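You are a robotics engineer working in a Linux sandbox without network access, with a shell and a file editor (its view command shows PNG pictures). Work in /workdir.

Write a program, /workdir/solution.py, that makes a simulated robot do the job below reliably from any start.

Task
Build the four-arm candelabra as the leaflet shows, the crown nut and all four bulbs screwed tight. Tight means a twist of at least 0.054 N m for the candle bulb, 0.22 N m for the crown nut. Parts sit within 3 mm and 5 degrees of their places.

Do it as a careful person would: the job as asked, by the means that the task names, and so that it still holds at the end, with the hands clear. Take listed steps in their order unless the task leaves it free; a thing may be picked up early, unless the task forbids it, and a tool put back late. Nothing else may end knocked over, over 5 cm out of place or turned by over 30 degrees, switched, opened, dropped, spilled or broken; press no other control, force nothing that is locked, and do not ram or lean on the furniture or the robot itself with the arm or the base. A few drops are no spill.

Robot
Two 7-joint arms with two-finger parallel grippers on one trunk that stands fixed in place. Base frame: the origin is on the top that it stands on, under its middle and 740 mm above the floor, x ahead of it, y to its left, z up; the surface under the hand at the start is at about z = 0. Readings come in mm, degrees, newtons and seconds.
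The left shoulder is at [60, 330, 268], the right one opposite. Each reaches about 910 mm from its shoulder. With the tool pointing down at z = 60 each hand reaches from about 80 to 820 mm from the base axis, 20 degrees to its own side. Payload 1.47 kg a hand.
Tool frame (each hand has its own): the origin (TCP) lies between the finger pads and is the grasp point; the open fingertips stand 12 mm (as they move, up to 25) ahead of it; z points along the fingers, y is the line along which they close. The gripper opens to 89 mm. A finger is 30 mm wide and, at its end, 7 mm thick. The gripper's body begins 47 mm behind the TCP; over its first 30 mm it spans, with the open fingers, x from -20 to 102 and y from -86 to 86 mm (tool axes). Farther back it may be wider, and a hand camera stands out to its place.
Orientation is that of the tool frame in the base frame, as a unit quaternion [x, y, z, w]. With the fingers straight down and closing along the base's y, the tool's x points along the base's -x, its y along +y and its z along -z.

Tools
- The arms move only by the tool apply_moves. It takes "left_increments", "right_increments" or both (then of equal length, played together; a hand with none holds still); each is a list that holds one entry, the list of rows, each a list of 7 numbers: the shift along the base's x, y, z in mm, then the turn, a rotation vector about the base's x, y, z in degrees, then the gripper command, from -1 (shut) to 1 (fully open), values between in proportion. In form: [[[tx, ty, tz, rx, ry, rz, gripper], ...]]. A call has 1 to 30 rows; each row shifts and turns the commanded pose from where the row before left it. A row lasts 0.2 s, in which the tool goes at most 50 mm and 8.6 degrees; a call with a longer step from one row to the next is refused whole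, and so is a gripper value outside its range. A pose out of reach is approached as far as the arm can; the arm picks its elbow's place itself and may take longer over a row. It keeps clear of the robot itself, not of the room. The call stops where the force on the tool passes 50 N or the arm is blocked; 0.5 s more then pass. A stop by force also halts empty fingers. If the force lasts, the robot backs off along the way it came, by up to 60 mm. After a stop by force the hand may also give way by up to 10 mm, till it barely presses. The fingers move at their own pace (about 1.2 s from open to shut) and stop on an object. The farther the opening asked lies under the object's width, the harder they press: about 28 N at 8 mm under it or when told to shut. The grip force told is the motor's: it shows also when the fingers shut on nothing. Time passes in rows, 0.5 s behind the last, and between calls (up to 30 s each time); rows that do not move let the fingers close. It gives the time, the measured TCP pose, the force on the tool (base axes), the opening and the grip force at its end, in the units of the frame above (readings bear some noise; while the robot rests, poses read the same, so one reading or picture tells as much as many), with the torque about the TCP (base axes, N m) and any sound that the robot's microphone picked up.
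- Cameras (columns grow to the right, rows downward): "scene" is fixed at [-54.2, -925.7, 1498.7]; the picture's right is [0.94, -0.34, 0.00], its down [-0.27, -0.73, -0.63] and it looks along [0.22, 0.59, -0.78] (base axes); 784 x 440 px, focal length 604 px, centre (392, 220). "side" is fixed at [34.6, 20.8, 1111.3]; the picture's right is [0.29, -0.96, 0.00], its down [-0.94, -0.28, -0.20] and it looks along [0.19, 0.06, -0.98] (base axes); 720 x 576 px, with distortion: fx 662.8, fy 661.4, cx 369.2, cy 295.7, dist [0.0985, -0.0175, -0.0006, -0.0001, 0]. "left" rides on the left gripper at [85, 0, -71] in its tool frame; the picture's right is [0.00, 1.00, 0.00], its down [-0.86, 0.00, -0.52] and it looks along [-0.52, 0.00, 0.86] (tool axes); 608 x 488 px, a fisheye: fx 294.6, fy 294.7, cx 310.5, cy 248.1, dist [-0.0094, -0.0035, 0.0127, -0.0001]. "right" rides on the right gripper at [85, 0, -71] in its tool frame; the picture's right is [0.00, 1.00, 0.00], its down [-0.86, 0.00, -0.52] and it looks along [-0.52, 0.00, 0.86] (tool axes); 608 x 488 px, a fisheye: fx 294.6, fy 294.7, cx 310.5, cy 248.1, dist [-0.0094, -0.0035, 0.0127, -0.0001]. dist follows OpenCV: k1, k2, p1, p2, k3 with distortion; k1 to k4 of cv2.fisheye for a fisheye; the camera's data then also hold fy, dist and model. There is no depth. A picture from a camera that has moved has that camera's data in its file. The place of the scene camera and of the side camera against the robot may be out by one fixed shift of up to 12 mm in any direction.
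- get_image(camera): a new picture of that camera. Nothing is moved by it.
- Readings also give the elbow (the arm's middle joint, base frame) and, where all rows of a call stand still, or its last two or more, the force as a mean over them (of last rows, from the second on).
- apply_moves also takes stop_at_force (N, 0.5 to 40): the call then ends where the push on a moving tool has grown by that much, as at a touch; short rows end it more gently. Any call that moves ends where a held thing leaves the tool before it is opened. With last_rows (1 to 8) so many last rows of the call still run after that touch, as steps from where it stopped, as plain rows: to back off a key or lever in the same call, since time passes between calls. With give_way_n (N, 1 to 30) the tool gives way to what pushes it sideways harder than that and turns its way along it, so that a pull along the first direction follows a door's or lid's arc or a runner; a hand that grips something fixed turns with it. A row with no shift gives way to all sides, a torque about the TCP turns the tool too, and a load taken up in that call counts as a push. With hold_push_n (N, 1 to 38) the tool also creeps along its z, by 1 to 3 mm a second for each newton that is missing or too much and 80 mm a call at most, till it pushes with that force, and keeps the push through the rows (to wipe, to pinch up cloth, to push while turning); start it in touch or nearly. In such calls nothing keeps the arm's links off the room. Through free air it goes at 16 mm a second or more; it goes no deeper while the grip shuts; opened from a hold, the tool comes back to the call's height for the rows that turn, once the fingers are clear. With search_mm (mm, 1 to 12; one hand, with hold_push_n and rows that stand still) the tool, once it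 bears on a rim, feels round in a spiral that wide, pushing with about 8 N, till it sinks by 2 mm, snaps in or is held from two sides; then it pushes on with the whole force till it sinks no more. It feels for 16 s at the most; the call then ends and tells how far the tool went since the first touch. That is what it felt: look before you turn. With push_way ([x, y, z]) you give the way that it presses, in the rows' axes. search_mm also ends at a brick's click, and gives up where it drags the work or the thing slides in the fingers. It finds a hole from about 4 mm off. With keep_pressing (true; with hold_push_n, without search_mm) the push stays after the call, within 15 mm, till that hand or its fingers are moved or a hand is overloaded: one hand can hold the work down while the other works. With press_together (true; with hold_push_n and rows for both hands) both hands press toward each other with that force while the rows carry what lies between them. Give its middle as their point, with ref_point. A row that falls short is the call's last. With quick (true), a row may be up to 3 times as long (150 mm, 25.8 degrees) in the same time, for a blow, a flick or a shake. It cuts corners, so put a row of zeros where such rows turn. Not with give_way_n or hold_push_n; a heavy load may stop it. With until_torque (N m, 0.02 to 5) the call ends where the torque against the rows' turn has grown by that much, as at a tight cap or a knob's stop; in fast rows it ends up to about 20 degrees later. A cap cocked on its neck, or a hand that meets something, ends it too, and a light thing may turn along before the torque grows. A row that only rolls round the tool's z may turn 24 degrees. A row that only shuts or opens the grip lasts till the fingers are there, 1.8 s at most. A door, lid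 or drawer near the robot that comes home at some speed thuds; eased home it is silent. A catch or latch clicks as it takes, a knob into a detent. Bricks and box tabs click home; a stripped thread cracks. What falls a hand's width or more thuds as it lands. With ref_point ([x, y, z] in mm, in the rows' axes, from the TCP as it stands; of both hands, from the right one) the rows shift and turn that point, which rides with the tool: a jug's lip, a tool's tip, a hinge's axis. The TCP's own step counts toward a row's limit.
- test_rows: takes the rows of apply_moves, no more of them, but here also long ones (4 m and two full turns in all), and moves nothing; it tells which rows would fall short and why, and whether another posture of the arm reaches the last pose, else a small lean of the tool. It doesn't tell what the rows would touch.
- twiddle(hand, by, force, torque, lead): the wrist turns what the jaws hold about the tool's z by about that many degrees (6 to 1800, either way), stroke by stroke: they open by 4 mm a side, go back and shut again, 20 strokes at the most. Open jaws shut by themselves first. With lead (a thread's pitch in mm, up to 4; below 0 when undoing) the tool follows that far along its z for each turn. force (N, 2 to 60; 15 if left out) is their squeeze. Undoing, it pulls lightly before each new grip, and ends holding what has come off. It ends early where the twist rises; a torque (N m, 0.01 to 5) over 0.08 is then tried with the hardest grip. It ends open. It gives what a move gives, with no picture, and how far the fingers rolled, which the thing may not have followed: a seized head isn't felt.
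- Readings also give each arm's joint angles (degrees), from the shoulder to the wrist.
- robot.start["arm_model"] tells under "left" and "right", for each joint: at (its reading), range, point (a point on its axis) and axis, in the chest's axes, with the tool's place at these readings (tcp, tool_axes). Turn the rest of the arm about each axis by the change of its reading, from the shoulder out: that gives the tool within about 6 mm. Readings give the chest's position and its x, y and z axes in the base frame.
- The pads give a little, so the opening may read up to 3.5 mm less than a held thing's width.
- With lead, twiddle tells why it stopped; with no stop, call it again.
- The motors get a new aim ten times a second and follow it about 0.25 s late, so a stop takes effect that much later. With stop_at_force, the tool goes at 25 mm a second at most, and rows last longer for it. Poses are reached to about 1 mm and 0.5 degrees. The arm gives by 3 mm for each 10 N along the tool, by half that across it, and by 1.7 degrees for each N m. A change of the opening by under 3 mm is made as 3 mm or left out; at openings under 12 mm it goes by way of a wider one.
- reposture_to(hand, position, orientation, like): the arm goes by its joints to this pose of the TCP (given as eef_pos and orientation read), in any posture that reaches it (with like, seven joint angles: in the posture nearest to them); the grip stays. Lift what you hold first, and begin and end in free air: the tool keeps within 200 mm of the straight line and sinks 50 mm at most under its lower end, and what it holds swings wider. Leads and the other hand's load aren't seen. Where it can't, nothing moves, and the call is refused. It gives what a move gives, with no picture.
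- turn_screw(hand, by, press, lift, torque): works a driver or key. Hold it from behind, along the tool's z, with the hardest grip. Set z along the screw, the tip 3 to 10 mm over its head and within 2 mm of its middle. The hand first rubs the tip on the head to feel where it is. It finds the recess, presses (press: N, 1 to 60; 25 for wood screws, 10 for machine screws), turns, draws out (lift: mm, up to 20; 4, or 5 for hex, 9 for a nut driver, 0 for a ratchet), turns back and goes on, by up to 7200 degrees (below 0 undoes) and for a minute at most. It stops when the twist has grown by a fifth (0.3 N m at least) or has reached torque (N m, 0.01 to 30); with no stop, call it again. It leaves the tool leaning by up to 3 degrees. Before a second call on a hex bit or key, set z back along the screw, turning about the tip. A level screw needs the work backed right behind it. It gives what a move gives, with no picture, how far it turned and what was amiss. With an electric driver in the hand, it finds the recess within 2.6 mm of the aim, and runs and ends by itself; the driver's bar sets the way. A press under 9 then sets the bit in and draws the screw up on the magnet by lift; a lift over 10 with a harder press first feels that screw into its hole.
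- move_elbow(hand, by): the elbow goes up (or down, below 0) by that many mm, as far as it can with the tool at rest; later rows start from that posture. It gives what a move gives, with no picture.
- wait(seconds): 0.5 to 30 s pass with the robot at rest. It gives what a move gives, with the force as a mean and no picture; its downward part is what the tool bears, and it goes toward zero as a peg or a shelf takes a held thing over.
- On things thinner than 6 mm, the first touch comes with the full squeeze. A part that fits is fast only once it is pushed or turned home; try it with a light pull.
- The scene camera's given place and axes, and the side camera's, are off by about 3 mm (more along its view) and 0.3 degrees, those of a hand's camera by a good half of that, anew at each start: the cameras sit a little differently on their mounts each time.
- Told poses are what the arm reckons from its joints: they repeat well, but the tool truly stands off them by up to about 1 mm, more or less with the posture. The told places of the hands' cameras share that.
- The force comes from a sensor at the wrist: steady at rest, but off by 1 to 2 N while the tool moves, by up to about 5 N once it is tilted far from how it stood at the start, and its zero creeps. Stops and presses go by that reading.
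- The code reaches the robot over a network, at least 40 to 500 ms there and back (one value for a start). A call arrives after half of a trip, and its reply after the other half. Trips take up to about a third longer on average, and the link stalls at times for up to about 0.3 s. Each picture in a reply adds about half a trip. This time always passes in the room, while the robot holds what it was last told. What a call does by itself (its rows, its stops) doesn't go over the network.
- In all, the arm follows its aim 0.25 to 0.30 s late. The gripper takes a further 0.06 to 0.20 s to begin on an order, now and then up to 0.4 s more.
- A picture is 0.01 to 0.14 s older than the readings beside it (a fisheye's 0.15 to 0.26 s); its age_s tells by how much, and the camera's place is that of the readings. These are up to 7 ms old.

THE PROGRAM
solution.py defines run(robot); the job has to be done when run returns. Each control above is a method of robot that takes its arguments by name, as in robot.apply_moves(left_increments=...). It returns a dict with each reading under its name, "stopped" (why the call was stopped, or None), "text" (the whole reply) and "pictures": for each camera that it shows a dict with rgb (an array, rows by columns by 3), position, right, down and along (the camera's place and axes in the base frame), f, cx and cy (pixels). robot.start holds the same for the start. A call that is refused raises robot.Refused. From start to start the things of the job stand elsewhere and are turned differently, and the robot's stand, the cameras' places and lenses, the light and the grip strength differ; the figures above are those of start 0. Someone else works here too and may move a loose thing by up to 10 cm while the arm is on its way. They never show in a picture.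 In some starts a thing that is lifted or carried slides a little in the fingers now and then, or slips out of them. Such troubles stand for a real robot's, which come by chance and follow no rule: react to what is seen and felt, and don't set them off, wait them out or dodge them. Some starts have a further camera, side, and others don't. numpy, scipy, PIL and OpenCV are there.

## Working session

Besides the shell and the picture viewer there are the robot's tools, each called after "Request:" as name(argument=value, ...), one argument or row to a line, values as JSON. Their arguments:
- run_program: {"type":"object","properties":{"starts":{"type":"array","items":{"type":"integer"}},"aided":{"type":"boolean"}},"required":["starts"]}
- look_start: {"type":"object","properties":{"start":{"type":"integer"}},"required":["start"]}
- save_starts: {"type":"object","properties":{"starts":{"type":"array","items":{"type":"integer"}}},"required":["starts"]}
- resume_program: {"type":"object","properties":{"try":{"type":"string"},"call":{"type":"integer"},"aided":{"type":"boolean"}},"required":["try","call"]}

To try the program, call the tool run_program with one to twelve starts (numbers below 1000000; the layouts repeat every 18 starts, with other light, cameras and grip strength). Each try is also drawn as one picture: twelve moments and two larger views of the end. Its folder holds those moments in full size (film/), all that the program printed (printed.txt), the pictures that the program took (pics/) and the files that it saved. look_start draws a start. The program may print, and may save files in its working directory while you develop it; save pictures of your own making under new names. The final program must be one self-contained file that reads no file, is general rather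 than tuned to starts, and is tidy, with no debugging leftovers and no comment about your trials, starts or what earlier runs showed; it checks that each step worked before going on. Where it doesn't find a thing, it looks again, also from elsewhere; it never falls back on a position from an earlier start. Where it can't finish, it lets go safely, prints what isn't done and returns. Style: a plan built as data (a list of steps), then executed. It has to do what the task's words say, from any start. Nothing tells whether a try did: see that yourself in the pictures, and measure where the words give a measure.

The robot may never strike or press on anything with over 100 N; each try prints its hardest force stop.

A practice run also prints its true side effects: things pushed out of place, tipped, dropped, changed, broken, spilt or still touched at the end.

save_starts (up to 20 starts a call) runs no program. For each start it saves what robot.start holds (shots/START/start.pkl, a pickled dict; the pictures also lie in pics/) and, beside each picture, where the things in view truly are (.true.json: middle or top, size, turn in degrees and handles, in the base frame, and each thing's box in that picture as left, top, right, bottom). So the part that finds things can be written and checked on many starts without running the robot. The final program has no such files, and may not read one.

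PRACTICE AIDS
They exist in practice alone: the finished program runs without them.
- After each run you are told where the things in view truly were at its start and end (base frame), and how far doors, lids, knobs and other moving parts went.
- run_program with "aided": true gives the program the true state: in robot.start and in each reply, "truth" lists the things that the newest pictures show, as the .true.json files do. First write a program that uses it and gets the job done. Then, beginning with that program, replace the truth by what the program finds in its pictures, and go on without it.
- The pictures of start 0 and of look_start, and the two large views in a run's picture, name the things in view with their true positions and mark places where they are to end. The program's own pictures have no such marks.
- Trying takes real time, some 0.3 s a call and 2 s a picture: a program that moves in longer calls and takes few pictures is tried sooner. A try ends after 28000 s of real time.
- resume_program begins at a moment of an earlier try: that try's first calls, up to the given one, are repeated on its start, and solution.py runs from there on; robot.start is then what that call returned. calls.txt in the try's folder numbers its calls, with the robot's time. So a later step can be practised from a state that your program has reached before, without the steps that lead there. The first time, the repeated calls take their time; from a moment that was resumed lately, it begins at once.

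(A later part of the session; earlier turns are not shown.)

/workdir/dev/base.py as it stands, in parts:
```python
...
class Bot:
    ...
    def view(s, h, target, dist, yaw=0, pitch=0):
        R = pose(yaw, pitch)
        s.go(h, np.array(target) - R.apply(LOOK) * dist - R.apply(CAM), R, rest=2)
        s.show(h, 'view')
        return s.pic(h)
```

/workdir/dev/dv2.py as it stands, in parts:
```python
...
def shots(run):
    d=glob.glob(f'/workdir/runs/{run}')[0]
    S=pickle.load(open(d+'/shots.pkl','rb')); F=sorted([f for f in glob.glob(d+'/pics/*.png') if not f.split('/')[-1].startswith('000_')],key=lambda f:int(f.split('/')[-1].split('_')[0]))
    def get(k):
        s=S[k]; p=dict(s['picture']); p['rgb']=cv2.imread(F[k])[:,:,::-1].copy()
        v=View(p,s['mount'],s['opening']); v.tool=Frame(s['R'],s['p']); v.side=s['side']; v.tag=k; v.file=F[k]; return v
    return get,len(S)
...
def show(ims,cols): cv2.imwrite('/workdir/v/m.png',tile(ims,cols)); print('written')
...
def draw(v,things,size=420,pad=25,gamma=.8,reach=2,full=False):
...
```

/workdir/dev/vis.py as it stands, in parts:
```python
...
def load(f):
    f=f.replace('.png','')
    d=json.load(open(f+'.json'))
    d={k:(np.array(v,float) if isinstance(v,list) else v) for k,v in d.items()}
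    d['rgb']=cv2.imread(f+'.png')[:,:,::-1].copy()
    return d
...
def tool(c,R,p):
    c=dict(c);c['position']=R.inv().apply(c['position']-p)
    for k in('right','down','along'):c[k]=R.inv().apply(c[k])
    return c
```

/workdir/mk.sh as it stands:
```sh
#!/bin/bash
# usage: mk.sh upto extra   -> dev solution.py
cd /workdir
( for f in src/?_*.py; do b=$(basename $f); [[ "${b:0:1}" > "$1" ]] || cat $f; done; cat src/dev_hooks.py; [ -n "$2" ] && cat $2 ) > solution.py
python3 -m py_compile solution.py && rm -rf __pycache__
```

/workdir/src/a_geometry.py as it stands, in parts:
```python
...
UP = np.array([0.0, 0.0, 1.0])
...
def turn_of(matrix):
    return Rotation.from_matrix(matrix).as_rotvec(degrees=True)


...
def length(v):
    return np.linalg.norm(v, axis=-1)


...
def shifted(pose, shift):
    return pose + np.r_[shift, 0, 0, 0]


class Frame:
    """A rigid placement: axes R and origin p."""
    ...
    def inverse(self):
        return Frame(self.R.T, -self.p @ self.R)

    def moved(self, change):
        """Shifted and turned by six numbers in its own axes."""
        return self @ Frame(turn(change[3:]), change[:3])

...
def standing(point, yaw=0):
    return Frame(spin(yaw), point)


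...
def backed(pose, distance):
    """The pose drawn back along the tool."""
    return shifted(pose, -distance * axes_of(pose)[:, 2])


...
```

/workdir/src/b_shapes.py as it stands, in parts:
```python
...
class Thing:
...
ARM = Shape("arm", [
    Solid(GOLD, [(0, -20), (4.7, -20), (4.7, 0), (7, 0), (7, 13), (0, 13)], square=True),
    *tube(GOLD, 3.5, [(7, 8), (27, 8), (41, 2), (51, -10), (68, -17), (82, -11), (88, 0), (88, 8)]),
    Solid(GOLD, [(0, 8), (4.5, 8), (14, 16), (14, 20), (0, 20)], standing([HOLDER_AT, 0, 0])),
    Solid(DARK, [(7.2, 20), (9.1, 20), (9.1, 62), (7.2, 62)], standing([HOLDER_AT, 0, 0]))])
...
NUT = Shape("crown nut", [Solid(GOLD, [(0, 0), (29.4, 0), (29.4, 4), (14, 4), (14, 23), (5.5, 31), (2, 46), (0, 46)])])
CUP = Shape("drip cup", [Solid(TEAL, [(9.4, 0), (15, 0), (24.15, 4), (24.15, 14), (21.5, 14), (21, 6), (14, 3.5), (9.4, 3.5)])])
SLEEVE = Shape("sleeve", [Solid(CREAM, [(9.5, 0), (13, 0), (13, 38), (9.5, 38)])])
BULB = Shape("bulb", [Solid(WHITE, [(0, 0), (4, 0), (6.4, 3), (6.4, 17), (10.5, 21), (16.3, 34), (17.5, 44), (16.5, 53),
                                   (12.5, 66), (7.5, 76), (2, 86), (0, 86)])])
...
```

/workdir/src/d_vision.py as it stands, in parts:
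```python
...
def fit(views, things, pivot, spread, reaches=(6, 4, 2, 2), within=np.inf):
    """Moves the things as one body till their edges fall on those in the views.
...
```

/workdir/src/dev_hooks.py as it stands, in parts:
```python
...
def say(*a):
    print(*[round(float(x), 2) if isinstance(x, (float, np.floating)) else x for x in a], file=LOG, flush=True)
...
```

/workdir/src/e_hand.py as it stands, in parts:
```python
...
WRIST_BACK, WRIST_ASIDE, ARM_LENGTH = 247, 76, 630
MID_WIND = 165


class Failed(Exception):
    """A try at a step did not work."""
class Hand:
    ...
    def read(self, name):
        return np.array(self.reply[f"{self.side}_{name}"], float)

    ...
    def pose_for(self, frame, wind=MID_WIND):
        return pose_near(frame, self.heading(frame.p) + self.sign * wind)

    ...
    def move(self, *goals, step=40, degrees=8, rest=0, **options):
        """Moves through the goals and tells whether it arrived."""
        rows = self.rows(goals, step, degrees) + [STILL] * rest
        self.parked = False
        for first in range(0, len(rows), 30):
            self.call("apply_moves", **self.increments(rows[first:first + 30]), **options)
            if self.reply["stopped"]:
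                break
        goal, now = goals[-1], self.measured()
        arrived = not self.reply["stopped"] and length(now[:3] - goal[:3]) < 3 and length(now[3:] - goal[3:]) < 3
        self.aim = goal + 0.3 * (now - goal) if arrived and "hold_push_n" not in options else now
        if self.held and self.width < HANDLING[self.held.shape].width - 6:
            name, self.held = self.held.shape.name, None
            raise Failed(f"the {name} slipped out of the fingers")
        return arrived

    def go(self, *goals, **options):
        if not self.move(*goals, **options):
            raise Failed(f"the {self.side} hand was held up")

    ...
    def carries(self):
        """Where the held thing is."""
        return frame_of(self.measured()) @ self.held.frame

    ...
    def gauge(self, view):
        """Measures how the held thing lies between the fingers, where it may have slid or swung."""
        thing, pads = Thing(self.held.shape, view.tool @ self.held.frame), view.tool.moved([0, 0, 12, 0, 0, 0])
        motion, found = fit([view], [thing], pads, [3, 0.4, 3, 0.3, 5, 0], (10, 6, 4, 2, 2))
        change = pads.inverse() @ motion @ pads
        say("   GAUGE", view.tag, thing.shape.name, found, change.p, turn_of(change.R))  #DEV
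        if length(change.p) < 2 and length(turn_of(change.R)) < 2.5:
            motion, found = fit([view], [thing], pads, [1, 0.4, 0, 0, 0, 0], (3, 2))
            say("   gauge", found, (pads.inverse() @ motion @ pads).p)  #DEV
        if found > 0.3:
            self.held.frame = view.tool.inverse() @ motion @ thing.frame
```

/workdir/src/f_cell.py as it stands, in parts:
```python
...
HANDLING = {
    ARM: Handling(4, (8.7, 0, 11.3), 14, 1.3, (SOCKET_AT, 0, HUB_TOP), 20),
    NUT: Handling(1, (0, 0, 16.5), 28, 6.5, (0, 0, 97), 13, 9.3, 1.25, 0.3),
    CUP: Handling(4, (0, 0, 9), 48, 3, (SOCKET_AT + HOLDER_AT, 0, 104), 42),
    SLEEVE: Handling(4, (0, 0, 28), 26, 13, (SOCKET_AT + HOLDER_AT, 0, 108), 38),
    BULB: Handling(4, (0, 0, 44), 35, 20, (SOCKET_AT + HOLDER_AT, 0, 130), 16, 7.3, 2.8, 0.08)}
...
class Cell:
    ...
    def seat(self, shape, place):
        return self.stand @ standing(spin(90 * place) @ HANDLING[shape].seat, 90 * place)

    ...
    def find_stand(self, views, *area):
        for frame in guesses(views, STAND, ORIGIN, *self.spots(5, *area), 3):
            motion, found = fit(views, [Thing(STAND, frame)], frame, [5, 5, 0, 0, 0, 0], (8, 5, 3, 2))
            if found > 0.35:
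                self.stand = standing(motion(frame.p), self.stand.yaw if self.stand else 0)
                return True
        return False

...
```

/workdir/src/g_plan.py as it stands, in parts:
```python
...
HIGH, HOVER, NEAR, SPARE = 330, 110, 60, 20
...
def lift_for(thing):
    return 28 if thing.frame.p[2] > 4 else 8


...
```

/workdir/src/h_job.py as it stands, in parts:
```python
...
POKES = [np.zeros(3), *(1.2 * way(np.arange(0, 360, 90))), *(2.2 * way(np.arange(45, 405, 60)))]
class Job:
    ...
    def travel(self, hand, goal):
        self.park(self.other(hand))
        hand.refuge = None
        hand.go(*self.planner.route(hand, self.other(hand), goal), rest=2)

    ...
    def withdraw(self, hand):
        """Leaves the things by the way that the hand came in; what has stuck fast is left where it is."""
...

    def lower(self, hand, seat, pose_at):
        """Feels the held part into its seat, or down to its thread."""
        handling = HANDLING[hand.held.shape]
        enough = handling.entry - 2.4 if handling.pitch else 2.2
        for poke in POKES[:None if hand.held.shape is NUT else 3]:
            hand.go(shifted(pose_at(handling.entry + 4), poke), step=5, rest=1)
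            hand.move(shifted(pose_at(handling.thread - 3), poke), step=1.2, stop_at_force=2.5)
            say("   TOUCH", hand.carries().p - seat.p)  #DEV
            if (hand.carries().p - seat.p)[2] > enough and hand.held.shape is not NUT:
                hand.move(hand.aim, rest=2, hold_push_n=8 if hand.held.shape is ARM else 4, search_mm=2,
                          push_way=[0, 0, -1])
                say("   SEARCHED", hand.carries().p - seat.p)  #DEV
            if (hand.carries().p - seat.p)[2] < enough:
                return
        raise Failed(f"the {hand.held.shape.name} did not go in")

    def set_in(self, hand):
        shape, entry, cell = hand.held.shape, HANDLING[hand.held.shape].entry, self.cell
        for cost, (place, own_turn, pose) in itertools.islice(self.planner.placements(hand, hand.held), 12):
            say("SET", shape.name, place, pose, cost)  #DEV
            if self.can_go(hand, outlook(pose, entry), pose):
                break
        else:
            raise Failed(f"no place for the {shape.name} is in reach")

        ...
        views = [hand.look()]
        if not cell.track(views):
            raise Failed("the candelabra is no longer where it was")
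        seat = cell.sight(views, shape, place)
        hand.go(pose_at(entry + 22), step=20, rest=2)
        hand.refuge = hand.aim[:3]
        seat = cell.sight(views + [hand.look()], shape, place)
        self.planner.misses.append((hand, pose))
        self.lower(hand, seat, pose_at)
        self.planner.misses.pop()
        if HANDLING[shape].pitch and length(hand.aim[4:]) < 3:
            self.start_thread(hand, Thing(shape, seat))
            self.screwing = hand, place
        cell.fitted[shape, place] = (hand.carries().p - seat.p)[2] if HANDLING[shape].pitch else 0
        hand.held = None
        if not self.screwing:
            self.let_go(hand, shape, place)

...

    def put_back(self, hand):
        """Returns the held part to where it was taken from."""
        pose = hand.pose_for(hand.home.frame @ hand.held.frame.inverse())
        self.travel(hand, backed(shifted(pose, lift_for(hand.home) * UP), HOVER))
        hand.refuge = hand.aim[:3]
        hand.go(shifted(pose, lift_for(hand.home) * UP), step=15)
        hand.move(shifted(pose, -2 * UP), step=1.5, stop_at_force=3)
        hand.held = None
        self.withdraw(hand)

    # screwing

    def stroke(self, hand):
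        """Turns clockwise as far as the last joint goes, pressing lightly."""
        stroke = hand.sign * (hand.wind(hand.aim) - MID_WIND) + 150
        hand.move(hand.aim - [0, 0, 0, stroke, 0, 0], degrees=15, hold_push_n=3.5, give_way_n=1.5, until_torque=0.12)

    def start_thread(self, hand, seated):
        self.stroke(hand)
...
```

View /workdir/runs/018_start0/film.png

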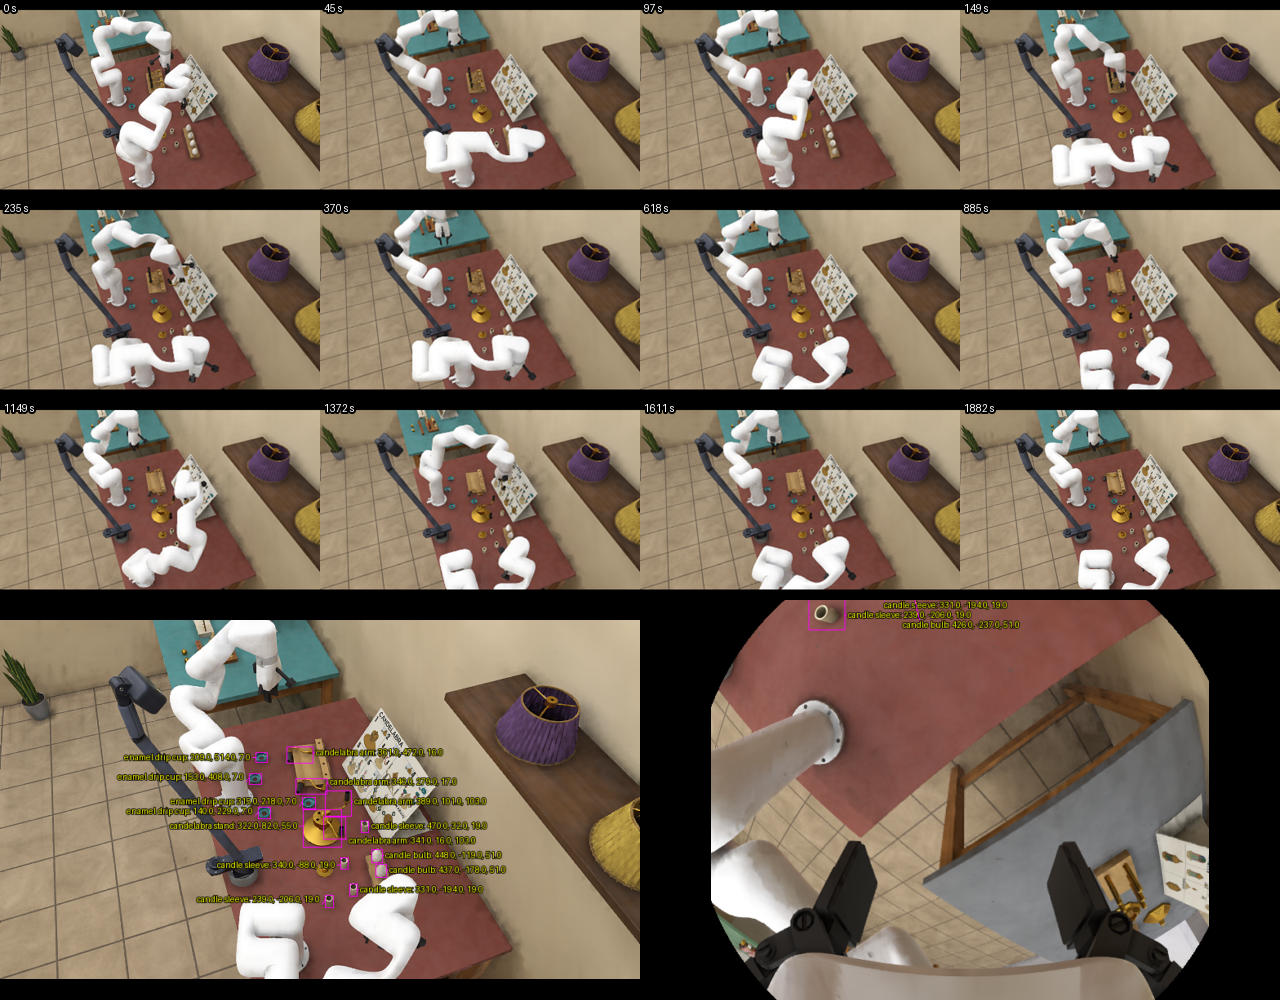

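```bash
cd /workdir && awk '/STEP set in arm 1 0/,/GAUGE 27/' runs/018_start0/log.txt | cut -c1-280; echo ......; awk '/GAUGE 40/,/SURVEY/' runs/018_start0/log.txt | cut -c1-280 | head -22
```

```text
STEP set in arm 1 0
TAKE arm left [373.  317.8  55.9] [411.  310.6  61.8 169.2   0.1   1.4] 4.9
   . 142.4 l apply [288.6 125.  229.  132.   -0.    0.1] F [-0.4 -0.3  0.3] Mz 0.0 w 34.0 j7 11.3  
   . 145.7 l apply [408.6 311.3 172.  169.1  -0.    1.3] F [-0.6  0.5  0.3] Mz 0.0 w 34.0 j7 15.9  
   # pic 22
   MEASURE 0.68 [420.  308.5  36. ] [ -3.4   1.2 169. ]
   . 147.4 l apply [407.6 311.4 121.9 169.1   0.9   2.3] F [-0.1 -0.4  0.3] Mz 0.0 w 34.0 j7 15.3  
   # pic 23
   MEASURE 0.66 [419.5 308.6  36. ] [ -3.5   1.1 168.9]
   . 149.0 l apply [408.9 311.1  86.5 169.    0.4   2.7] F [ 0.  -0.2  0. ] Mz 0.0 w 34.0 j7 13.5  
   . 151.4 l apply [409.7 310.9  61.3 169.    0.4   2.7] F [-0.2  0.3  0.3] Mz 0.0 w 34.0 j7 10.4 {'stop_at_force': 6} 
   . 152.9 l apply [410.  310.8  61.4 169.    0.4   2.2] F [ 0.5  0.3 -0.1] Mz -0.01 w 14.0 j7 10.0  
   . 154.6 l apply [409.8 311.   89.7 169.    0.4   2.2] F [ 0.   0.  -0.4] Mz 0.0 w 14.0 j7 13.7  
   . 156.7 l apply [405.  313.2 199.9 169.    0.9   2.6] F [-0.4  0.2 -0.9] Mz 0.0 w 14.0 j7 16.0  
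   # pic 24
   GAUGE 24 arm 0.56 [ 1.1 -0.1 -2.4] [ 0.   1.1 -0. ]
SET arm 1 [318.  108.8 106.4 107.9  -0.2  -1.5] 3.12
   . 160.9 l apply [299.4 165.3 177.6 107.8  -0.2  -1.7] F [ 0.   0.6 -0.8] Mz 0.0 w 14.0 j7 -12.1  
   # pic 25
   GAUGE 25 arm 0.63 [ 1.1 -0.1 -0.9] [-0.   0.2 -0. ]
   gauge 0.61 [ 0.  -0.1  0. ]
   TRACK 0.73 [0.4 0.1 0. ] 0.03
   SIGHT 0.63 [-0.2 -0.1  0. ]
   . 163.2 l apply [318.5 109.  148.7 107.8  -0.1  -1.6] F [ 0.   0.  -1.2] Mz 0.0 w 14.0 j7 -12.8  
   # pic 26
   GAUGE 26 arm 0.64 [ 0.9  0.  -0.8] [-0.1  0.3  0. ]
   gauge 0.63 [0. 0. 0.]
   SIGHT 0.71 [-0.2 -0.2  0. ]
   . 165.4 l apply [318.5 108.8 130.5 107.8  -0.1  -1.6] F [ 0.2  0.2 -0.8] Mz 0.01 w 14.0 j7 -12.8  
   . 167.0 l apply [318.7 108.4 128.6 108.   -0.1  -1.5] F [ 0.  -1.3  0.6] Mz 0.01 w 14.0 j7 -13.0 {'stop_at_force': 2.5} {'stopped': "stopped in row 5 (left hand): the force on the tool changed by as much as was asked; the commanded pose now lies on the row's line, as far along
   TOUCH [ 0.7 -0.4 22.2]
   . 186.3 l apply [318.4 107.9 109.8 107.2  -0.1  -1.6] F [1.3 3.5 6.3] Mz 0.12 w 14.0 j7 -16.6 {'hold_push_n': 8, 'search_mm': 2, 'push_way': [0, 0, -1]} {'the left tool went since the first touch': [0.0, -0.2, -0.1]}
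   SEARCHED [ 0.2 -0.9  3.3]
   . 188.2 l apply [318.  107.7 128.9 108.4  -0.3  -1.8] F [-0.4  0.1 -1. ] Mz 0.0 w 14.0 j7 -14.4  
   . 192.5 l apply [318.2 107.8 109.9 108.4  -0.3  -1.8] F [-0.1  0.9  0.2] Mz 0.0 w 14.0 j7 -15.5 {'stop_at_force': 2.5} {'stopped': "stopped in row 18 (left hand): the force on the tool changed by as much as was asked; the commanded pose now lies on the row's line, as far along
   TOUCH [ 0.3 -0.8  3.4]
   . 209.9 l apply [318.3 107.8 109.9 108.4  -0.2  -1.7] F [-3.   4.2  8.5] Mz -0.09 w 14.0 j7 -17.1 {'hold_push_n': 8, 'search_mm': 2, 'push_way': [0, 0, -1]} {'the left tool went since the first touch': [0.0, 0.0, 0.0]}
   SEARCHED [ 0.4 -0.9  3.4]
   . 211.8 l apply [318.4 108.  126.3 107.9  -0.4  -1.8] F [-1.  -2.5 -2.4] Mz -0.04 w 14.0 j7 -16.7  
FAILED set in arm 1 the left hand was held up
   . 214.3 l apply [318.4 109.2 152.4 108.   -0.5  -1.9] F [ 0.   0.8 -1. ] Mz -0.01 w 14.0 j7 -15.8 {'stop_at_force': 8} 
   . 215.2 l apply [318.1 110.3 148.6 108.   -0.6  -2. ] F [-0.2  0.1 -0.7] Mz 0.0 w 14.0 j7 -15.9  
   . 221.9 l apply [273.6 548.8 330.2 238.1  -0.2  16.8] F [-0.2  0.1 -0.7] Mz -0.01 w 14.0 j7 51.1  
   . 224.2 l apply [210.3 590.7 330.2 259.6   0.   19.8] F [-0.4 -0.2 -0.7] Mz -0.01 w 14.0 j7 61.8  
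   # pic 27
   GAUGE 27 arm 0.57 [0.5 0.3 1. ] [0.  1.1 0. ]
......
   GAUGE 40 arm 0.64 [ 0.8  0.  -0.3] [-0.   2.4  0. ]
   gauge 0.43 [-0.  0.  0.]
   SIGHT 0.73 [-0.2 -0.1  0. ]
   . 304.5 l apply [299.3  70.2 131.3 197.8  -0.2  -2.9] F [-0.1  0.1 -1. ] Mz 0.01 w 14.0 j7 64.3  
   . 306.2 l apply [299.4  70.3 127.3 197.8  -0.2  -2.8] F [ 0.2  0.8 -1.2] Mz 0.01 w 14.0 j7 64.1 {'stop_at_force': 2.5} {'stopped': "stopped in row 5 (left hand): the force on the tool changed by as much as was asked; the commanded pose now lies on the row's line, as far along 
   TOUCH [ 0.  -0.5 19.7]
   . 324.5 l apply [299.3  70.6 110.  197.5  -0.   -2.4] F [1.6 1.9 5.5] Mz 0.02 w 14.0 j7 63.2 {'hold_push_n': 8, 'search_mm': 2, 'push_way': [0, 0, -1]} {'the left tool went since the first touch': [0.0, -0.1, -0.1]}
   SEARCHED [ 0.1 -0.3  2.5]
   . 326.4 l apply [298.8  70.7 128.7 198.4  -0.5  -2.8] F [ 1.6  0.3 -0.3] Mz -0.02 w 14.0 j7 64.2  
   . 327.6 l apply [298.6  70.8 129.  198.4  -0.4  -2.7] F [ 2.5  0.  -0.6] Mz -0.02 w 14.0 j7 64.2 {'stop_at_force': 2.5} {'stopped': "stopped in row 3 (left hand): the force on the tool changed by as much as was asked; the commanded pose now lies on the row's line, as far along
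   TOUCH [-0.8  0.1 21.4]
   . 347.2 l apply [299.1  70.6 109.8 197.5  -0.   -2.5] F [ 5.  -1.5  5.6] Mz 0.07 w 14.0 j7 62.3 {'hold_push_n': 8, 'search_mm': 2, 'push_way': [0, 0, -1]} {'the left tool went since the first touch': [-0.2, 0.3, -0.1]}
   SEARCHED [-0.2 -0.3  2.2]
   . 349.1 l apply [295.9  72.6 125.8 198.7  -0.3  -3.2] F [ 4.  -5.8 -5.2] Mz -0.13 w 14.0 j7 63.2  
FAILED set in arm 1 the left hand was held up
   . 351.6 l apply [295.7  74.5 152.6 199.   -0.8  -3.4] F [-0.2  0.5 -0.9] Mz 0.01 w 14.0 j7 64.0 {'stop_at_force': 8} 
   . 352.5 l apply [298.2  72.4 149.9 199.   -0.9  -3.3] F [-0.1  0.6 -0.9] Mz 0.01 w 14.0 j7 63.9  
   . 356.6 l apply [404.5 313.8 197.7 169.4   0.6   2.5] F [ 0.1  0.4 -0.8] Mz 0.0 w 14.0 j7 6.3  
   . 358.9 l apply [409.9 311.3  87.2 169.4   0.6   2.5] F [ 0.1  0.7 -0.7] Mz 0.0 w 14.0 j7 0.9  
   . 360.8 l apply [409.8 310.9  81.7 169.    0.6   2.6] F [-0.5  1.   0.6] Mz 0.0 w 14.0 j7 -0.2 {'stop_at_force': 3} {'stopped': "stopped in row 6 (left hand): the force on the tool changed by as much as was asked; the commanded pose now lies on the row's line, as far along as 
   . 362.1 l apply [409.2 311.3  81.4 169.    0.5   2.7] F [0.3 0.6 0.1] Mz 0.0 w 34.4 j7 -0.1  
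   . 364.4 l apply [404.4 313.9 196.6 169.    0.5   2.7] F [ 0.2  0.8 -0.4] Mz 0.0 w 34.4 j7 4.8  
```

```bash
cd /workdir && cat >> dev/dv2.py <<'E'
SH={s.name:s for s in (ARM,NUT,CUP,SLEEVE,BULB)}
def held_of(run,k):
    s=pickle.load(open(glob.glob(f'/workdir/runs/{run}')[0]+'/shots.pkl','rb'))[k]
    return s['held'] and Thing(SH[s['held'][0]],Frame(s['R'],s['p'])@Frame(*s['held'][1:]))
E
cat > dev/u8.py <<'E'
from dv2 import *
run='018_start0'
get,n=shots(run); ims=[]
for k in (24,77,83):
    v=get(k); th=held_of(run,k)
    ims.append(draw(v,[th],640,15))
    pads=v.tool.moved([0,0,12,0,0,0])
    m,f=fit([v],[th],pads,[3,.4,3,.3,5,0],(10,6,4,2,2)); th.frame=m@th.frame
    ims.append(draw(v,[th],640,15))
show(ims[0::2]+ims[1::2],3)
E
python3 dev/u8.py
```

```text
written
```

View /workdir/v/m.png

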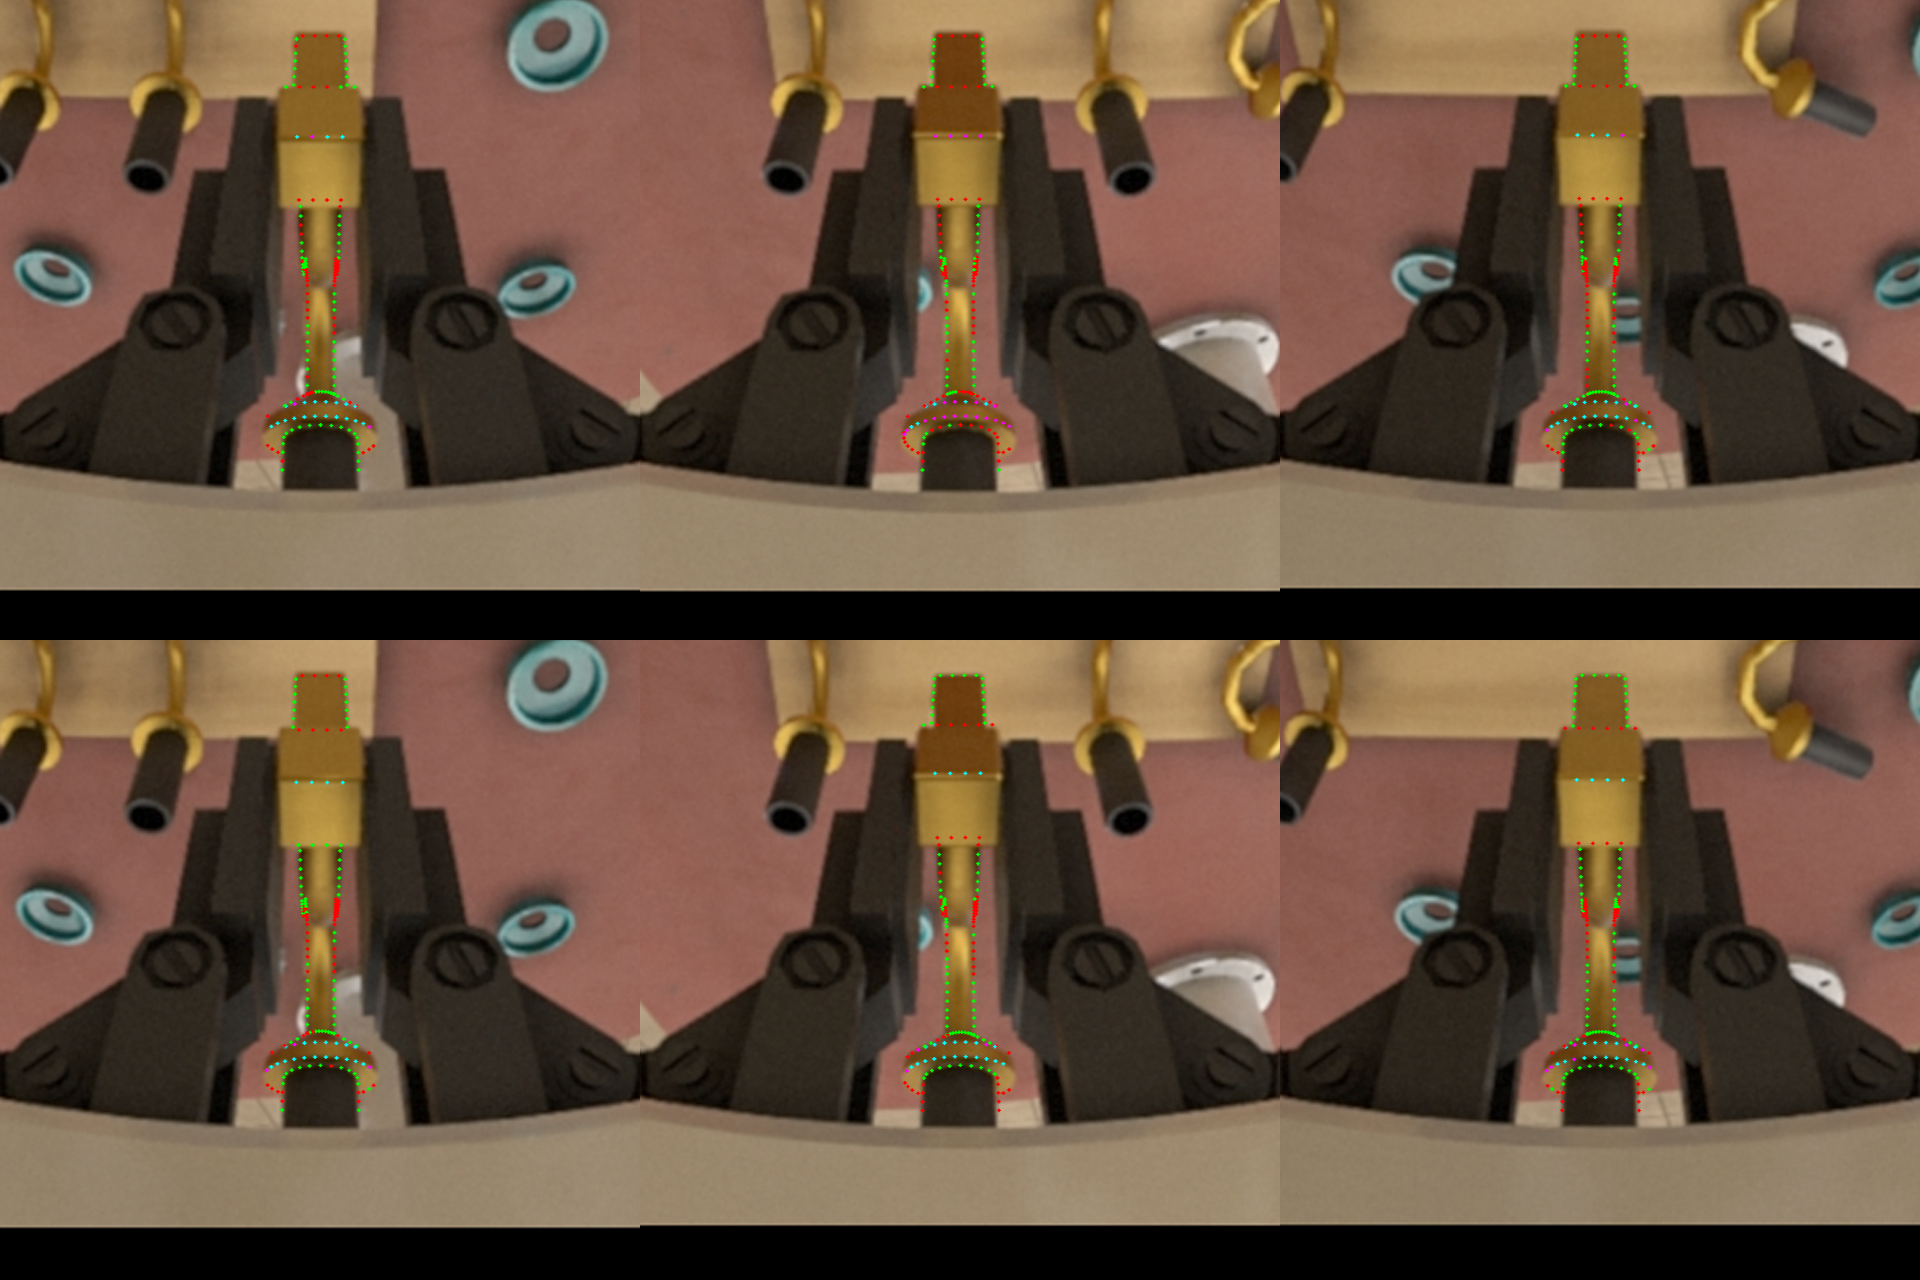

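```bash
cd /workdir && cat > dev/ed.py <<'E'
def sub(f,a,b):
    f='/workdir/src/'+[x for x in __import__('os').listdir('/workdir/src') if x.startswith(f+'_')][0]
    s=open(f).read(); assert s.count(a)==1,(f,a,s.count(a)); open(f,'w').write(s.replace(a,b))
def span(f,a,b,new):
    f='/workdir/src/'+[x for x in __import__('os').listdir('/workdir/src') if x.startswith(f+'_')][0]
    s=open(f).read(); assert s.count(a)==1,(f,a,s.count(a)); i=s.index(a); j=s.index(b,i+1) if b else len(s); open(f,'w').write(s[:i]+new+s[j:])
E
cd dev && python3 - <<'E'
from ed import *
span('e','        motion, found = fit([view], [thing], pads, [3, 0.4','        if found > 0.3','''        steady, kept = fit([view], [thing], pads, [1.5, 0.4, 0, 0, 0, 0], (4, 3, 2))
        motion, found = fit([view], [thing], pads, [2, 0.4, 3, 0.3, 5, 0], (10, 6, 4, 2, 2))
        change = pads.inverse() @ motion @ pads  #DEV
        say("   GAUGE", view.tag, thing.shape.name, kept, (pads.inverse() @ steady @ pads).p, found, change.p, turn_of(change.R))  #DEV
        if found < kept + 0.15 and length(steady(pads.p) - pads.p) < 1.6:
            motion, found = steady, kept
''')
span('e','        arrived = not self.reply','        if self.held and self.width','''        arrived = not self.reply["stopped"] and length(now[:3] - goal[:3]) < 6 and length(now[3:] - goal[3:]) < 3
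        if arrived and "hold_push_n" not in options:
            self.aim = goal + 0.3 * (now - goal)
        else:
            self.aim = shifted(now, -GIVE * self.read("wrist_force"))
''')
sub('e','MID_WIND = 165\n','MID_WIND = 165\nGIVE = np.array([0.15, 0.15, 0.3])\n')
span('h','    def lower(','    def set_in(','''    def lower(self, hand, seat, pose_at, entry, bottom, enough):
        """Feels the held part past a rim at the entry height down to the bottom, or far enough toward it."""
        shape = hand.held.shape
        pressing = dict(hold_push_n=7 if shape is ARM else 4, push_way=[0, 0, -1])

        def height():
            return (hand.carries().p - seat.p)[2]

        for poke in POKES[:None if shape is NUT else 3]:
            hand.go(shifted(hand.aim, max(0, entry + 4 - height()) * UP), shifted(pose_at(entry + 4), poke), step=5, rest=1)
            hand.move(shifted(pose_at(bottom - 4), poke), step=1.2, stop_at_force=2.5)
            say("   TOUCH", hand.carries().p - seat.p)  #DEV
            if height() > bottom + 1.5:
                hand.move(hand.aim, rest=6, give_way_n=1.5, **pressing)
                say("   PRESSED", hand.carries().p - seat.p)  #DEV
            if height() > enough and shape is not NUT:
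                hand.move(hand.aim, rest=2, search_mm=2.5, **pressing)
                say("   SEARCHED", hand.carries().p - seat.p)  #DEV
            if height() < enough:
                return
        raise Failed(f"the {shape.name} did not go in")

''')
sub('h','''        self.lower(hand, seat, pose_at)
''','''        self.lower(hand, seat, pose_at, entry, HANDLING[shape].thread, entry - 2.2 if HANDLING[shape].pitch else 5)
''')
span('h','    def put_back(','    # screwing','''    def put_back(self, hand):
        """Returns the held part to where it was taken from."""
        home, lift = hand.home.frame, lift_for(hand.home)

        def pose_at(height):
            return hand.pose_for(standing(height * UP) @ home @ hand.held.frame.inverse())

        self.travel(hand, backed(pose_at(lift), HOVER))
        hand.refuge = hand.aim[:3]
        hand.go(pose_at(lift), step=15)
        self.lower(hand, home, pose_at, lift - 6, 0, 6)
        hand.held = None
        self.withdraw(hand)

''')
E
cd .. && ./mk.sh z
```

```text
(no output)
```

Request:
run_program(
  starts=[0],
)

```text
start 0: the program ran to its end; ended at 1614 s after 531 calls; force stops 0; side effects: none; picture: runs/019_start0/film.png
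truly, at the start (base frame, mm): candelabra stand middle [327.0, 80.0, 55.0], turned -72.0 degrees; candelabra arm middle [408.0, 494.0, 54.0], turned 169.0 degrees; enamel drip cup middle [209.0, 514.0, 7.0], turned -101.0 degrees; candle sleeve middle [470.0, 32.0, 19.0], turned -80.0 degrees; candelabra arm middle [396.0, 435.0, 54.0], turned 169.0 degrees; enamel drip cup middle [153.0, 408.0, 7.0], turned -115.0 degrees; candle sleeve middle [340.0, -88.0, 19.0], turned -114.0 degrees; candelabra arm middle [385.0, 377.0, 54.0], turned 169.0 degrees; enamel drip cup middle [140.0, 229.0, 7.0], turned -115.0 degrees; candle sleeve middle [331.0, -194.0, 19.0], turned -91.0 degrees; candelabra arm middle [373.0, 318.0, 54.0], turned 169.0 degrees; enamel drip cup middle [315.0, 218.0, 7.0], turned -85.0 degrees; candle sleeve middle [239.0, -206.0, 19.0], turned -80.0 degrees; candle bulb middle [448.0, -119.0, 51.0], turned 79.0 degrees; candle bulb middle [437.0, -178.0, 51.0], turned 79.0 degrees; candle bulb middle [426.0, -237.0, 51.0], turned 79.0 degrees
truly, at the end (base frame, mm): candelabra stand middle [328.0, 80.0, 55.0], turned -72.0 degrees; candelabra arm middle [348.0, 14.0, 104.0], turned -72.0 degrees; enamel drip cup middle [209.0, 514.0, 7.0], turned -101.0 degrees; candle sleeve middle [470.0, 32.0, 19.0], turned -80.0 degrees; candelabra arm middle [307.0, 145.0, 104.0], turned 108.0 degrees; enamel drip cup middle [153.0, 408.0, 7.0], turned -115.0 degrees; candle sleeve middle [340.0, -88.0, 19.0], turned -114.0 degrees; candelabra arm middle [393.0, 100.0, 104.0], turned 18.0 degrees; enamel drip cup middle [140.0, 229.0, 7.0], turned -115.0 degrees; candle sleeve middle [331.0, -194.0, 19.0], turned -91.0 degrees; candelabra arm middle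 [262.0, 59.0, 104.0], turned -162.0 degrees; enamel drip cup middle [315.0, 218.0, 7.0], turned -85.0 degrees; candle sleeve middle [239.0, -206.0, 19.0], turned -80.0 degrees; candle bulb middle [448.0, -119.0, 51.0], turned 79.0 degrees; candle bulb middle [437.0, -178.0, 51.0], turned 79.0 degrees; candle bulb middle [426.0, -237.0, 51.0], turned 79.0 degrees
set in arm 4: no place for the arm is in reach
set in arm 4: no place for the arm is in reach
screw the crown nut tight: the crown nut did not get tight
screw the crown nut tight: the crown nut did not get tight
screw the crown nut tight: the crown nut did not get tight
screw the crown nut tight: the crown nut did not get tight
screw the crown nut tight: the crown nut did not get tight
Not done: screw the crown nut tight; set on drip cup 1; set on drip cup 2; set on drip cup 3; set on drip cup 4; set on sleeve 1; set on sleeve 2; set on sleeve 3; set on sleeve 4; set in bulb 1; screw bulb 1 tight; set in bulb 2; screw bulb 2 tight; set in bulb 3; screw bulb 3 tight; set in bulb 4; screw bulb 4 tight
```

```bash
cd /workdir && grep -v "^   \. \|# pic" runs/019_start0/log.txt | cut -c1-300 | awk '!/GAUGE (6|7)[0-9] /' | head -110; awk '/TAKE crown/,/TWIST/' runs/019_start0/log.txt | tail -32 | cut -c1-300
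```

```text
STEP find the stand and the parts 0
CALIBRATED right 5 0.75 [-2.3  2.2  3.   0.1 -0.2  0. ] [328.4  80.2  -0.6] 17.6
CALIBRATED left 5 0.75 [-0.   0.5  1.2 -0.2  0.  -0.1] [327.6  79.6  -1.1] 17.81
SURVEY [('leaflet', array([590. , 160. , 134.7]), 0), ('arm rack', array([396., 409.,  23.]), -9), ('bulb rack', array([ 431., -207.,   14.]), 171), ('stand', array([327.6,  79.6,  53.9]), 18), ('arm', array([407.7, 494.7,  54.9]), 169), ('arm', array([373. , 317.8,  56. ]), 169), ('arm', array([396
STEP set in arm 1 0
TAKE arm left [373.  317.8  56. ] [411.  310.6  61.8 169.1   0.2   1.2] 4.83
   MEASURE 0.59 [420.1 308.5  36. ] [ -3.5   1.3 169. ]
   MEASURE 0.57 [419.7 308.6  36. ] [ -3.8   0.4 168.9]
   GAUGE 24 arm 0.57 [-1.2 -0.1  0. ] 0.57 [ 1.2 -0.1 -2.5] [-0.   0.9  0. ]
SET arm 2 [300.1  70.6 109.1 197.9  -0.8   0.1] 2.3
   GAUGE 25 arm 0.44 [-0.4  0.1 -0. ] 0.47 [1.1 0.1 0.5] [-0.1 -1.1  0. ]
   TRACK 0.73 [0.1 0.4 0. ] 0.11
   SIGHT 0.64 [-0.2 -0.   0. ]
   GAUGE 26 arm 0.54 [ 0. -0. -0.] 0.56 [ 0.9 -0.   0.1] [-0.1 -0.5  0. ]
   SIGHT 0.72 [-0.3 -0.2  0. ]
   TOUCH [ 0.6  0.  22.1]
   PRESSED [ 0.5 -0.4 22. ]
   SEARCHED [-1.9 -0.6  0.8]
   STAYED arm 0.64 [-0.6 -0.4 -0.4]
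STEP set in arm 2 0
TAKE arm left [384.6 376.9  55.6] [422.6 369.6  61.7 169.1   0.1   1.6] 4.93
   MEASURE 0.67 [432.  367.3  36. ] [ -3.6   0.8 169. ]
   MEASURE 0.7 [431.4 367.7  36. ] [ -4.1   0.8 169.1]
   GAUGE 30 arm 0.49 [-0.9  0.  -0. ] 0.54 [ 1.8 -0.  -2.1] [-0.1  0.4  0. ]
SET arm 0 [355.   88.8 109.1  18.    0.6   0.6] 2.26
   GAUGE 31 arm 0.42 [-0.5 -0.1 -0. ] 0.44 [ 1.2 -0.1  0.2] [-0.1 -1.  -0. ]
   TRACK 0.76 [-0.2  0.1  0. ] -0.05
   SIGHT 0.65 [-0.1 -0.   0. ]
   GAUGE 32 arm 0.44 [-0.1 -0.1 -0. ] 0.44 [ 0.4 -0.1  0.3] [-0.1 -0.6 -0. ]
   SIGHT 0.66 [-0.2 -0.2  0. ]
   TOUCH [-0.1  0.2 21.7]
   PRESSED [ 0.1 -0.1 21.7]
   SEARCHED [2.5 0.5 0.7]
   STAYED arm 0.66 [ 1.5  0.3 -0.9]
STEP set in arm 3 0
TAKE arm left [396.4 435.7  55.4] [434.3 428.6  61.7 169.1   0.9   1.9] 5.75
   MEASURE 0.68 [443.5 426.4  36. ] [ -3.8   1.  169.1]
   MEASURE 0.57 [443.  426.4  36. ] [ -3.9   0.6 169. ]
   GAUGE 36 arm 0.59 [-0.6 -0.1  0. ] 0.57 [ 1.4 -0.  -0.9] [-0.  -0.4 -0. ]
SET arm 1 [318.3 107.9 108.7 107.9   0.2   0.7] 3.07
   GAUGE 37 arm 0.54 [-0.4 -0.1 -0. ] 0.6 [ 1.4 -0.1 -0.5] [-0.  -0.5 -0. ]
   TRACK 0.73 [ 0.1 -0.4  0. ] -0.02
   SIGHT 0.62 [0.  0.1 0. ]
   GAUGE 38 arm 0.57 [-0.3 -0.1  0. ] 0.58 [ 0.6 -0.1  0.7] [-0.  -0.9  0. ]
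   SIGHT 0.65 [0.  0.2 0. ]
   TOUCH [ 0.7 -0.8 21.7]
   PRESSED [ 1.1 -1.2 21.7]
   SEARCHED [-0.2  2.   0.6]
   STAYED arm 0.44 [ 0.2  0.7 -0.4]
STEP set in arm 4 0
TAKE arm left [407.7 494.7  54.9] [445.5 487.2  61.6 168.7   0.3   2.5] 7.09
   MEASURE 0.65 [454.7 485.2  36. ] [ -4.1   0.6 168.9]
   MEASURE 0.59 [454.3 485.2  36. ] [ -4.3   1.2 169.1]
   GAUGE 42 arm 0.52 [-1.4 -0.2 -0. ] 0.56 [ 1.8 -0.2 -0.8] [-0.  -0.9  0. ]
FAILED set in arm 4 no place for the arm is in reach
   GAUGE 43 arm 0.53 [-0.1  0.2 -0. ] 0.52 [ 1.1  0.2 -0.2] [-0.1 -0.4  0. ]
   GAUGE 44 arm 0.52 [ 0.2 -0.1 -0. ] 0.5 [ 1.1 -0.1 -0.3] [-0.  -0.2  0. ]
   GAUGE 45 arm 0.48 [-0.3 -0.1  0. ] 0.5 [ 0.7 -0.1 -0.6] [-0. -0.  0.]
   GAUGE 46 arm 0.5 [ 0. -0.  0.] 0.52 [ 0.6 -0.1 -0.4] [-0.   0.1 -0. ]
   GAUGE 47 arm 0.47 [-0.  0.  0.] 0.48 [ 0.5  0.1 -0.3] [-0.  -0.1 -0. ]
   GAUGE 48 arm 0.56 [-0.   0.2  0. ] 0.59 [ 0.7  0.2 -0.5] [-0.1 -0.  -0. ]
SURVEY [('leaflet', array([590. , 150. , 134.7]), 0), ('arm rack', array([396., 402.,  23.]), 168), ('bulb rack', array([ 431., -207.,   14.]), -9), ('stand', array([328. ,  81.1,  55. ]), 18), ('arm', array([262.8,  60. , 105. ]), -162), ('arm', array([393.2, 102.1, 105. ]), 18), ('arm', array([307
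STEP set in arm 4 1
FAILED set in arm 4 no place for the arm is in reach
   TOUCH [ 0.6  0.6 20.3]
   PRESSED [-0.3  0.5 20.3]
   SEARCHED [-2.9 -0.3 -0.4]
SURVEY [('leaflet', array([580. , 150. , 134.7]), 0), ('arm rack', array([396., 402.,  23.]), -9), ('bulb rack', array([ 438., -200.,   14.]), 171), ('stand', array([328.1,  80.4,  55. ]), 18), ('arm', array([262.9,  59.4, 105. ]), -162), ('arm', array([393.3, 101.4, 105. ]), 18), ('arm', array([307
STEP set in arm 4 2
TAKE arm left [407.1 494.5  55.7] [445.1 487.5  61.7 169.5  -0.9   1.5] 7.47
   MEASURE 0.66 [454.  484.6  36. ] [ -3.4   0.7 169. ]
   MEASURE 0.61 [453.9 484.8  36. ] [ -3.5   0.5 169.1]
SET arm 3 [337.2  52.4 109.8 287.8  -0.7   0.5] 4.35
   TRACK 0.72 [-0.5 -0.4  0. ] 0.03
   SIGHT 0.63 [-0.4 -0.1  0. ]
   SIGHT 0.64 [-0.1  0.2  0. ]
   TOUCH [ 0.3 -0.7 19.6]
   PRESSED [ 0.5 -1.6  6.5]
   SEARCHED [ 0.4 -1.8 -0.4]
   STAYED arm 0.53 [ 0.3 -0.7 -1.5]
STEP set on the crown nut 0
TAKE crown nut left [271.4 -79.8  23. ] [271.4 -79.8  30.6   4.6   0.    0. ] 1.09
   MEASURE 0.69 [271.1 -80.2   0. ] [0.  0.  4.2]
   MEASURE 0.75 [271.2 -80.4   0. ] [0.  0.  4.2]
SET crown nut 0 [327.8  80.2 128.1 257.8   0.5  -0.6] 0.72
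   TRACK 0.67 [0.2 0.1 0. ] -0.09
   SIGHT 0.54 [-0.2  0.1  0. ]
   SIGHT 0.54 [-0.  0.  0.]
   TOUCH [ 0.  -0.8  8.8]
   STROKE [ 0.4 -0.4  7.6]
STEP screw the crown nut tight 0
   TWIDDLED 4.1
   TWIDDLED 2.3
   TWIDDLED 1.4
   TWIST -0.25
   TWIDDLED 1.0
   TWIST -0.06
   TWIDDLED 0.9
   TWIST -0.17
   TWIDDLED 0.7
   TWIST -0.02
   TWIDDLED 0.6
   TWIST 0.04
FAILED screw the crown nut tight the crown nut did not get tight
SURVEY [('leaflet', array([590. , 160. , 134.7]), 0), ('arm rack', array([396., 402.,  23.]), -12), ('bulb rack', array([ 431., -207.,   14.]), 168), ('stand', array([328.6,  80.4,  55. ]), 18), ('arm', array([263.4,  59.4, 105. ]), -162), ('arm', array([393.8, 101.4, 105. ]), 18), ('arm', array([30
STEP screw the crown nut tight 1
   TRACK 0.71 [ 0.1 -0.4  0. ] -0.11
   SIGHT 0.72 [-0.  -0.1  0. ]
   TWIDDLED 0.67
   TWIST -0.2
   . 515.3 l apply [271.3 -80.6  31.1   4.1   0.1  -0.1] F [0.  0.2 0.1] Mz 0.0 w 28.0 j7 -125.6  
   . 516.4 l apply [271.2 -80.8  38.5   4.1   0.1  -0.1] F [ 0.2  0.6 -1.3] Mz 0.0 w 28.0 j7 -125.7  
   . 518.5 l apply [271.6 -80.6 149.2   4.1   0.1  -0.1] F [ 0.1  0.7 -1.4] Mz 0.0 w 28.0 j7 -115.7  
   # pic 73
   GAUGE 73 crown nut 0.74 [-0.4  0.   0. ] 0.75 [-1.   0.   0.6] [-0.1  0.4 -0. ]
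SET crown nut 0 [327.8  80.2 128.1 257.8   0.5  -0.6] 0.72
   . 525.7 l apply [306.2  -3.9 193.1 194.4   0.5  -0.4] F [ 0.   0.5 -1.5] Mz 0.0 w 28.0 j7 72.3  
   . 529.0 l apply [314.9  21.5 193.4 257.8   0.5  -0.5] F [-0.2  0.6 -1.2] Mz 0.0 w 28.0 j7 133.0  
   # pic 74
   GAUGE 74 crown nut 0.63 [0. 0. 0.] 0.63 [-0.  0.  0.] [-0.1 -0.7 -0. ]
   TRACK 0.67 [0.2 0.1 0. ] -0.09
   SIGHT 0.54 [-0.2  0.1  0. ]
   . 531.5 l apply [326.6  80.  163.  257.8   0.5  -0.5] F [-0.2  0.5 -1.4] Mz 0.0 w 28.0 j7 129.6  
   # pic 75
   GAUGE 75 crown nut 0.63 [ 0.1 -0.1  0. ] 0.63 [-0.1 -0.1  0. ] [-0.  -0.7  0. ]
   SIGHT 0.54 [-0.  0.  0.]
   . 534.0 l apply [327.7  80.7 144.6 257.8   0.9  -1.1] F [-0.2  0.7 -1. ] Mz 0.0 w 28.0 j7 128.7  
   . 536.5 l apply [327.7  80.2 136.9 257.7   0.7  -1.1] F [ 1.1 -0.4 -2.6] Mz -0.01 w 27.6 j7 128.1 {'stop_at_force': 2.5} {'stopped': "stopped in row 9 (left hand): the force on the tool changed by as much as was asked; the commanded pose now lies on the row's line, as far along as the tool 
   TOUCH [ 0.  -0.8  8.8]
   . 542.4 l apply [327.5  80.  135.7 -27.7   0.2  -1.1] F [-0.3  0.8  0.6] Mz 0.01 w 27.6 j7 -141.0 {'hold_push_n': 3.5, 'give_way_n': 1.5, 'until_torque': 0.12} 
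   STROKE [ 0.4 -0.4  7.6]
STEP screw the crown nut tight 0
   . 606.4 l twidd [328.   79.4 132.  -68.5   0.2  -1.1] F [0.  0.6 0.1] Mz 0.0 w 41.6 j7 -175.6 {'by': 1080, 'lead': 1.25, 'torque': 0.3} {'fingers rolled': 940.0, 'strokes': 6}
   TWIDDLED 4.1
   . 670.1 l twidd [327.2  79.9 130.2 -58.6   0.2  -0.9] F [-0.2  0.9  0.3] Mz 0.0 w 41.6 j7 -175.3 {'by': 1080, 'lead': 1.25, 'torque': 0.3} {'fingers rolled': 890.0, 'strokes': 6}
   TWIDDLED 2.3
   . 694.2 l twidd [328.2  79.9 129.3  13.8  -0.2  -0.3] F [-0.2  0.9 -0.3] Mz 0.0 w 42.0 j7 -114.4 {'by': 1080, 'lead': 1.25, 'torque': 0.3} {'stopped': 'the twist at the wrist rose to the torque asked for', 'fingers rolled': 84.0, 'strokes': 3}
   TWIDDLED 1.4
   . 695.5 l apply [328.4  80.  129.2  59.1  -0.2  -0.3] F [-0.1  0.5 -0.2] Mz 0.0 w 42.0 j7 -71.0  
   . 696.8 l apply [328.   80.2 129.   59.   -0.1  -0.4] F [-1.4  1.8  0.3] Mz -0.08 w 27.2 j7 -71.2  
   . 698.1 l apply [328.1  80.3 129.1  57.1  -0.   -0.3] F [-0.2  1.4 -0.1] Mz -0.25 w 26.7 j7 -73.1 {'until_torque': 0.3} {'stopped': 'stopped in row 4 (left hand): the torque grew by the amount asked; the commanded pose is now the measured one'}
   TWIST -0.25
```

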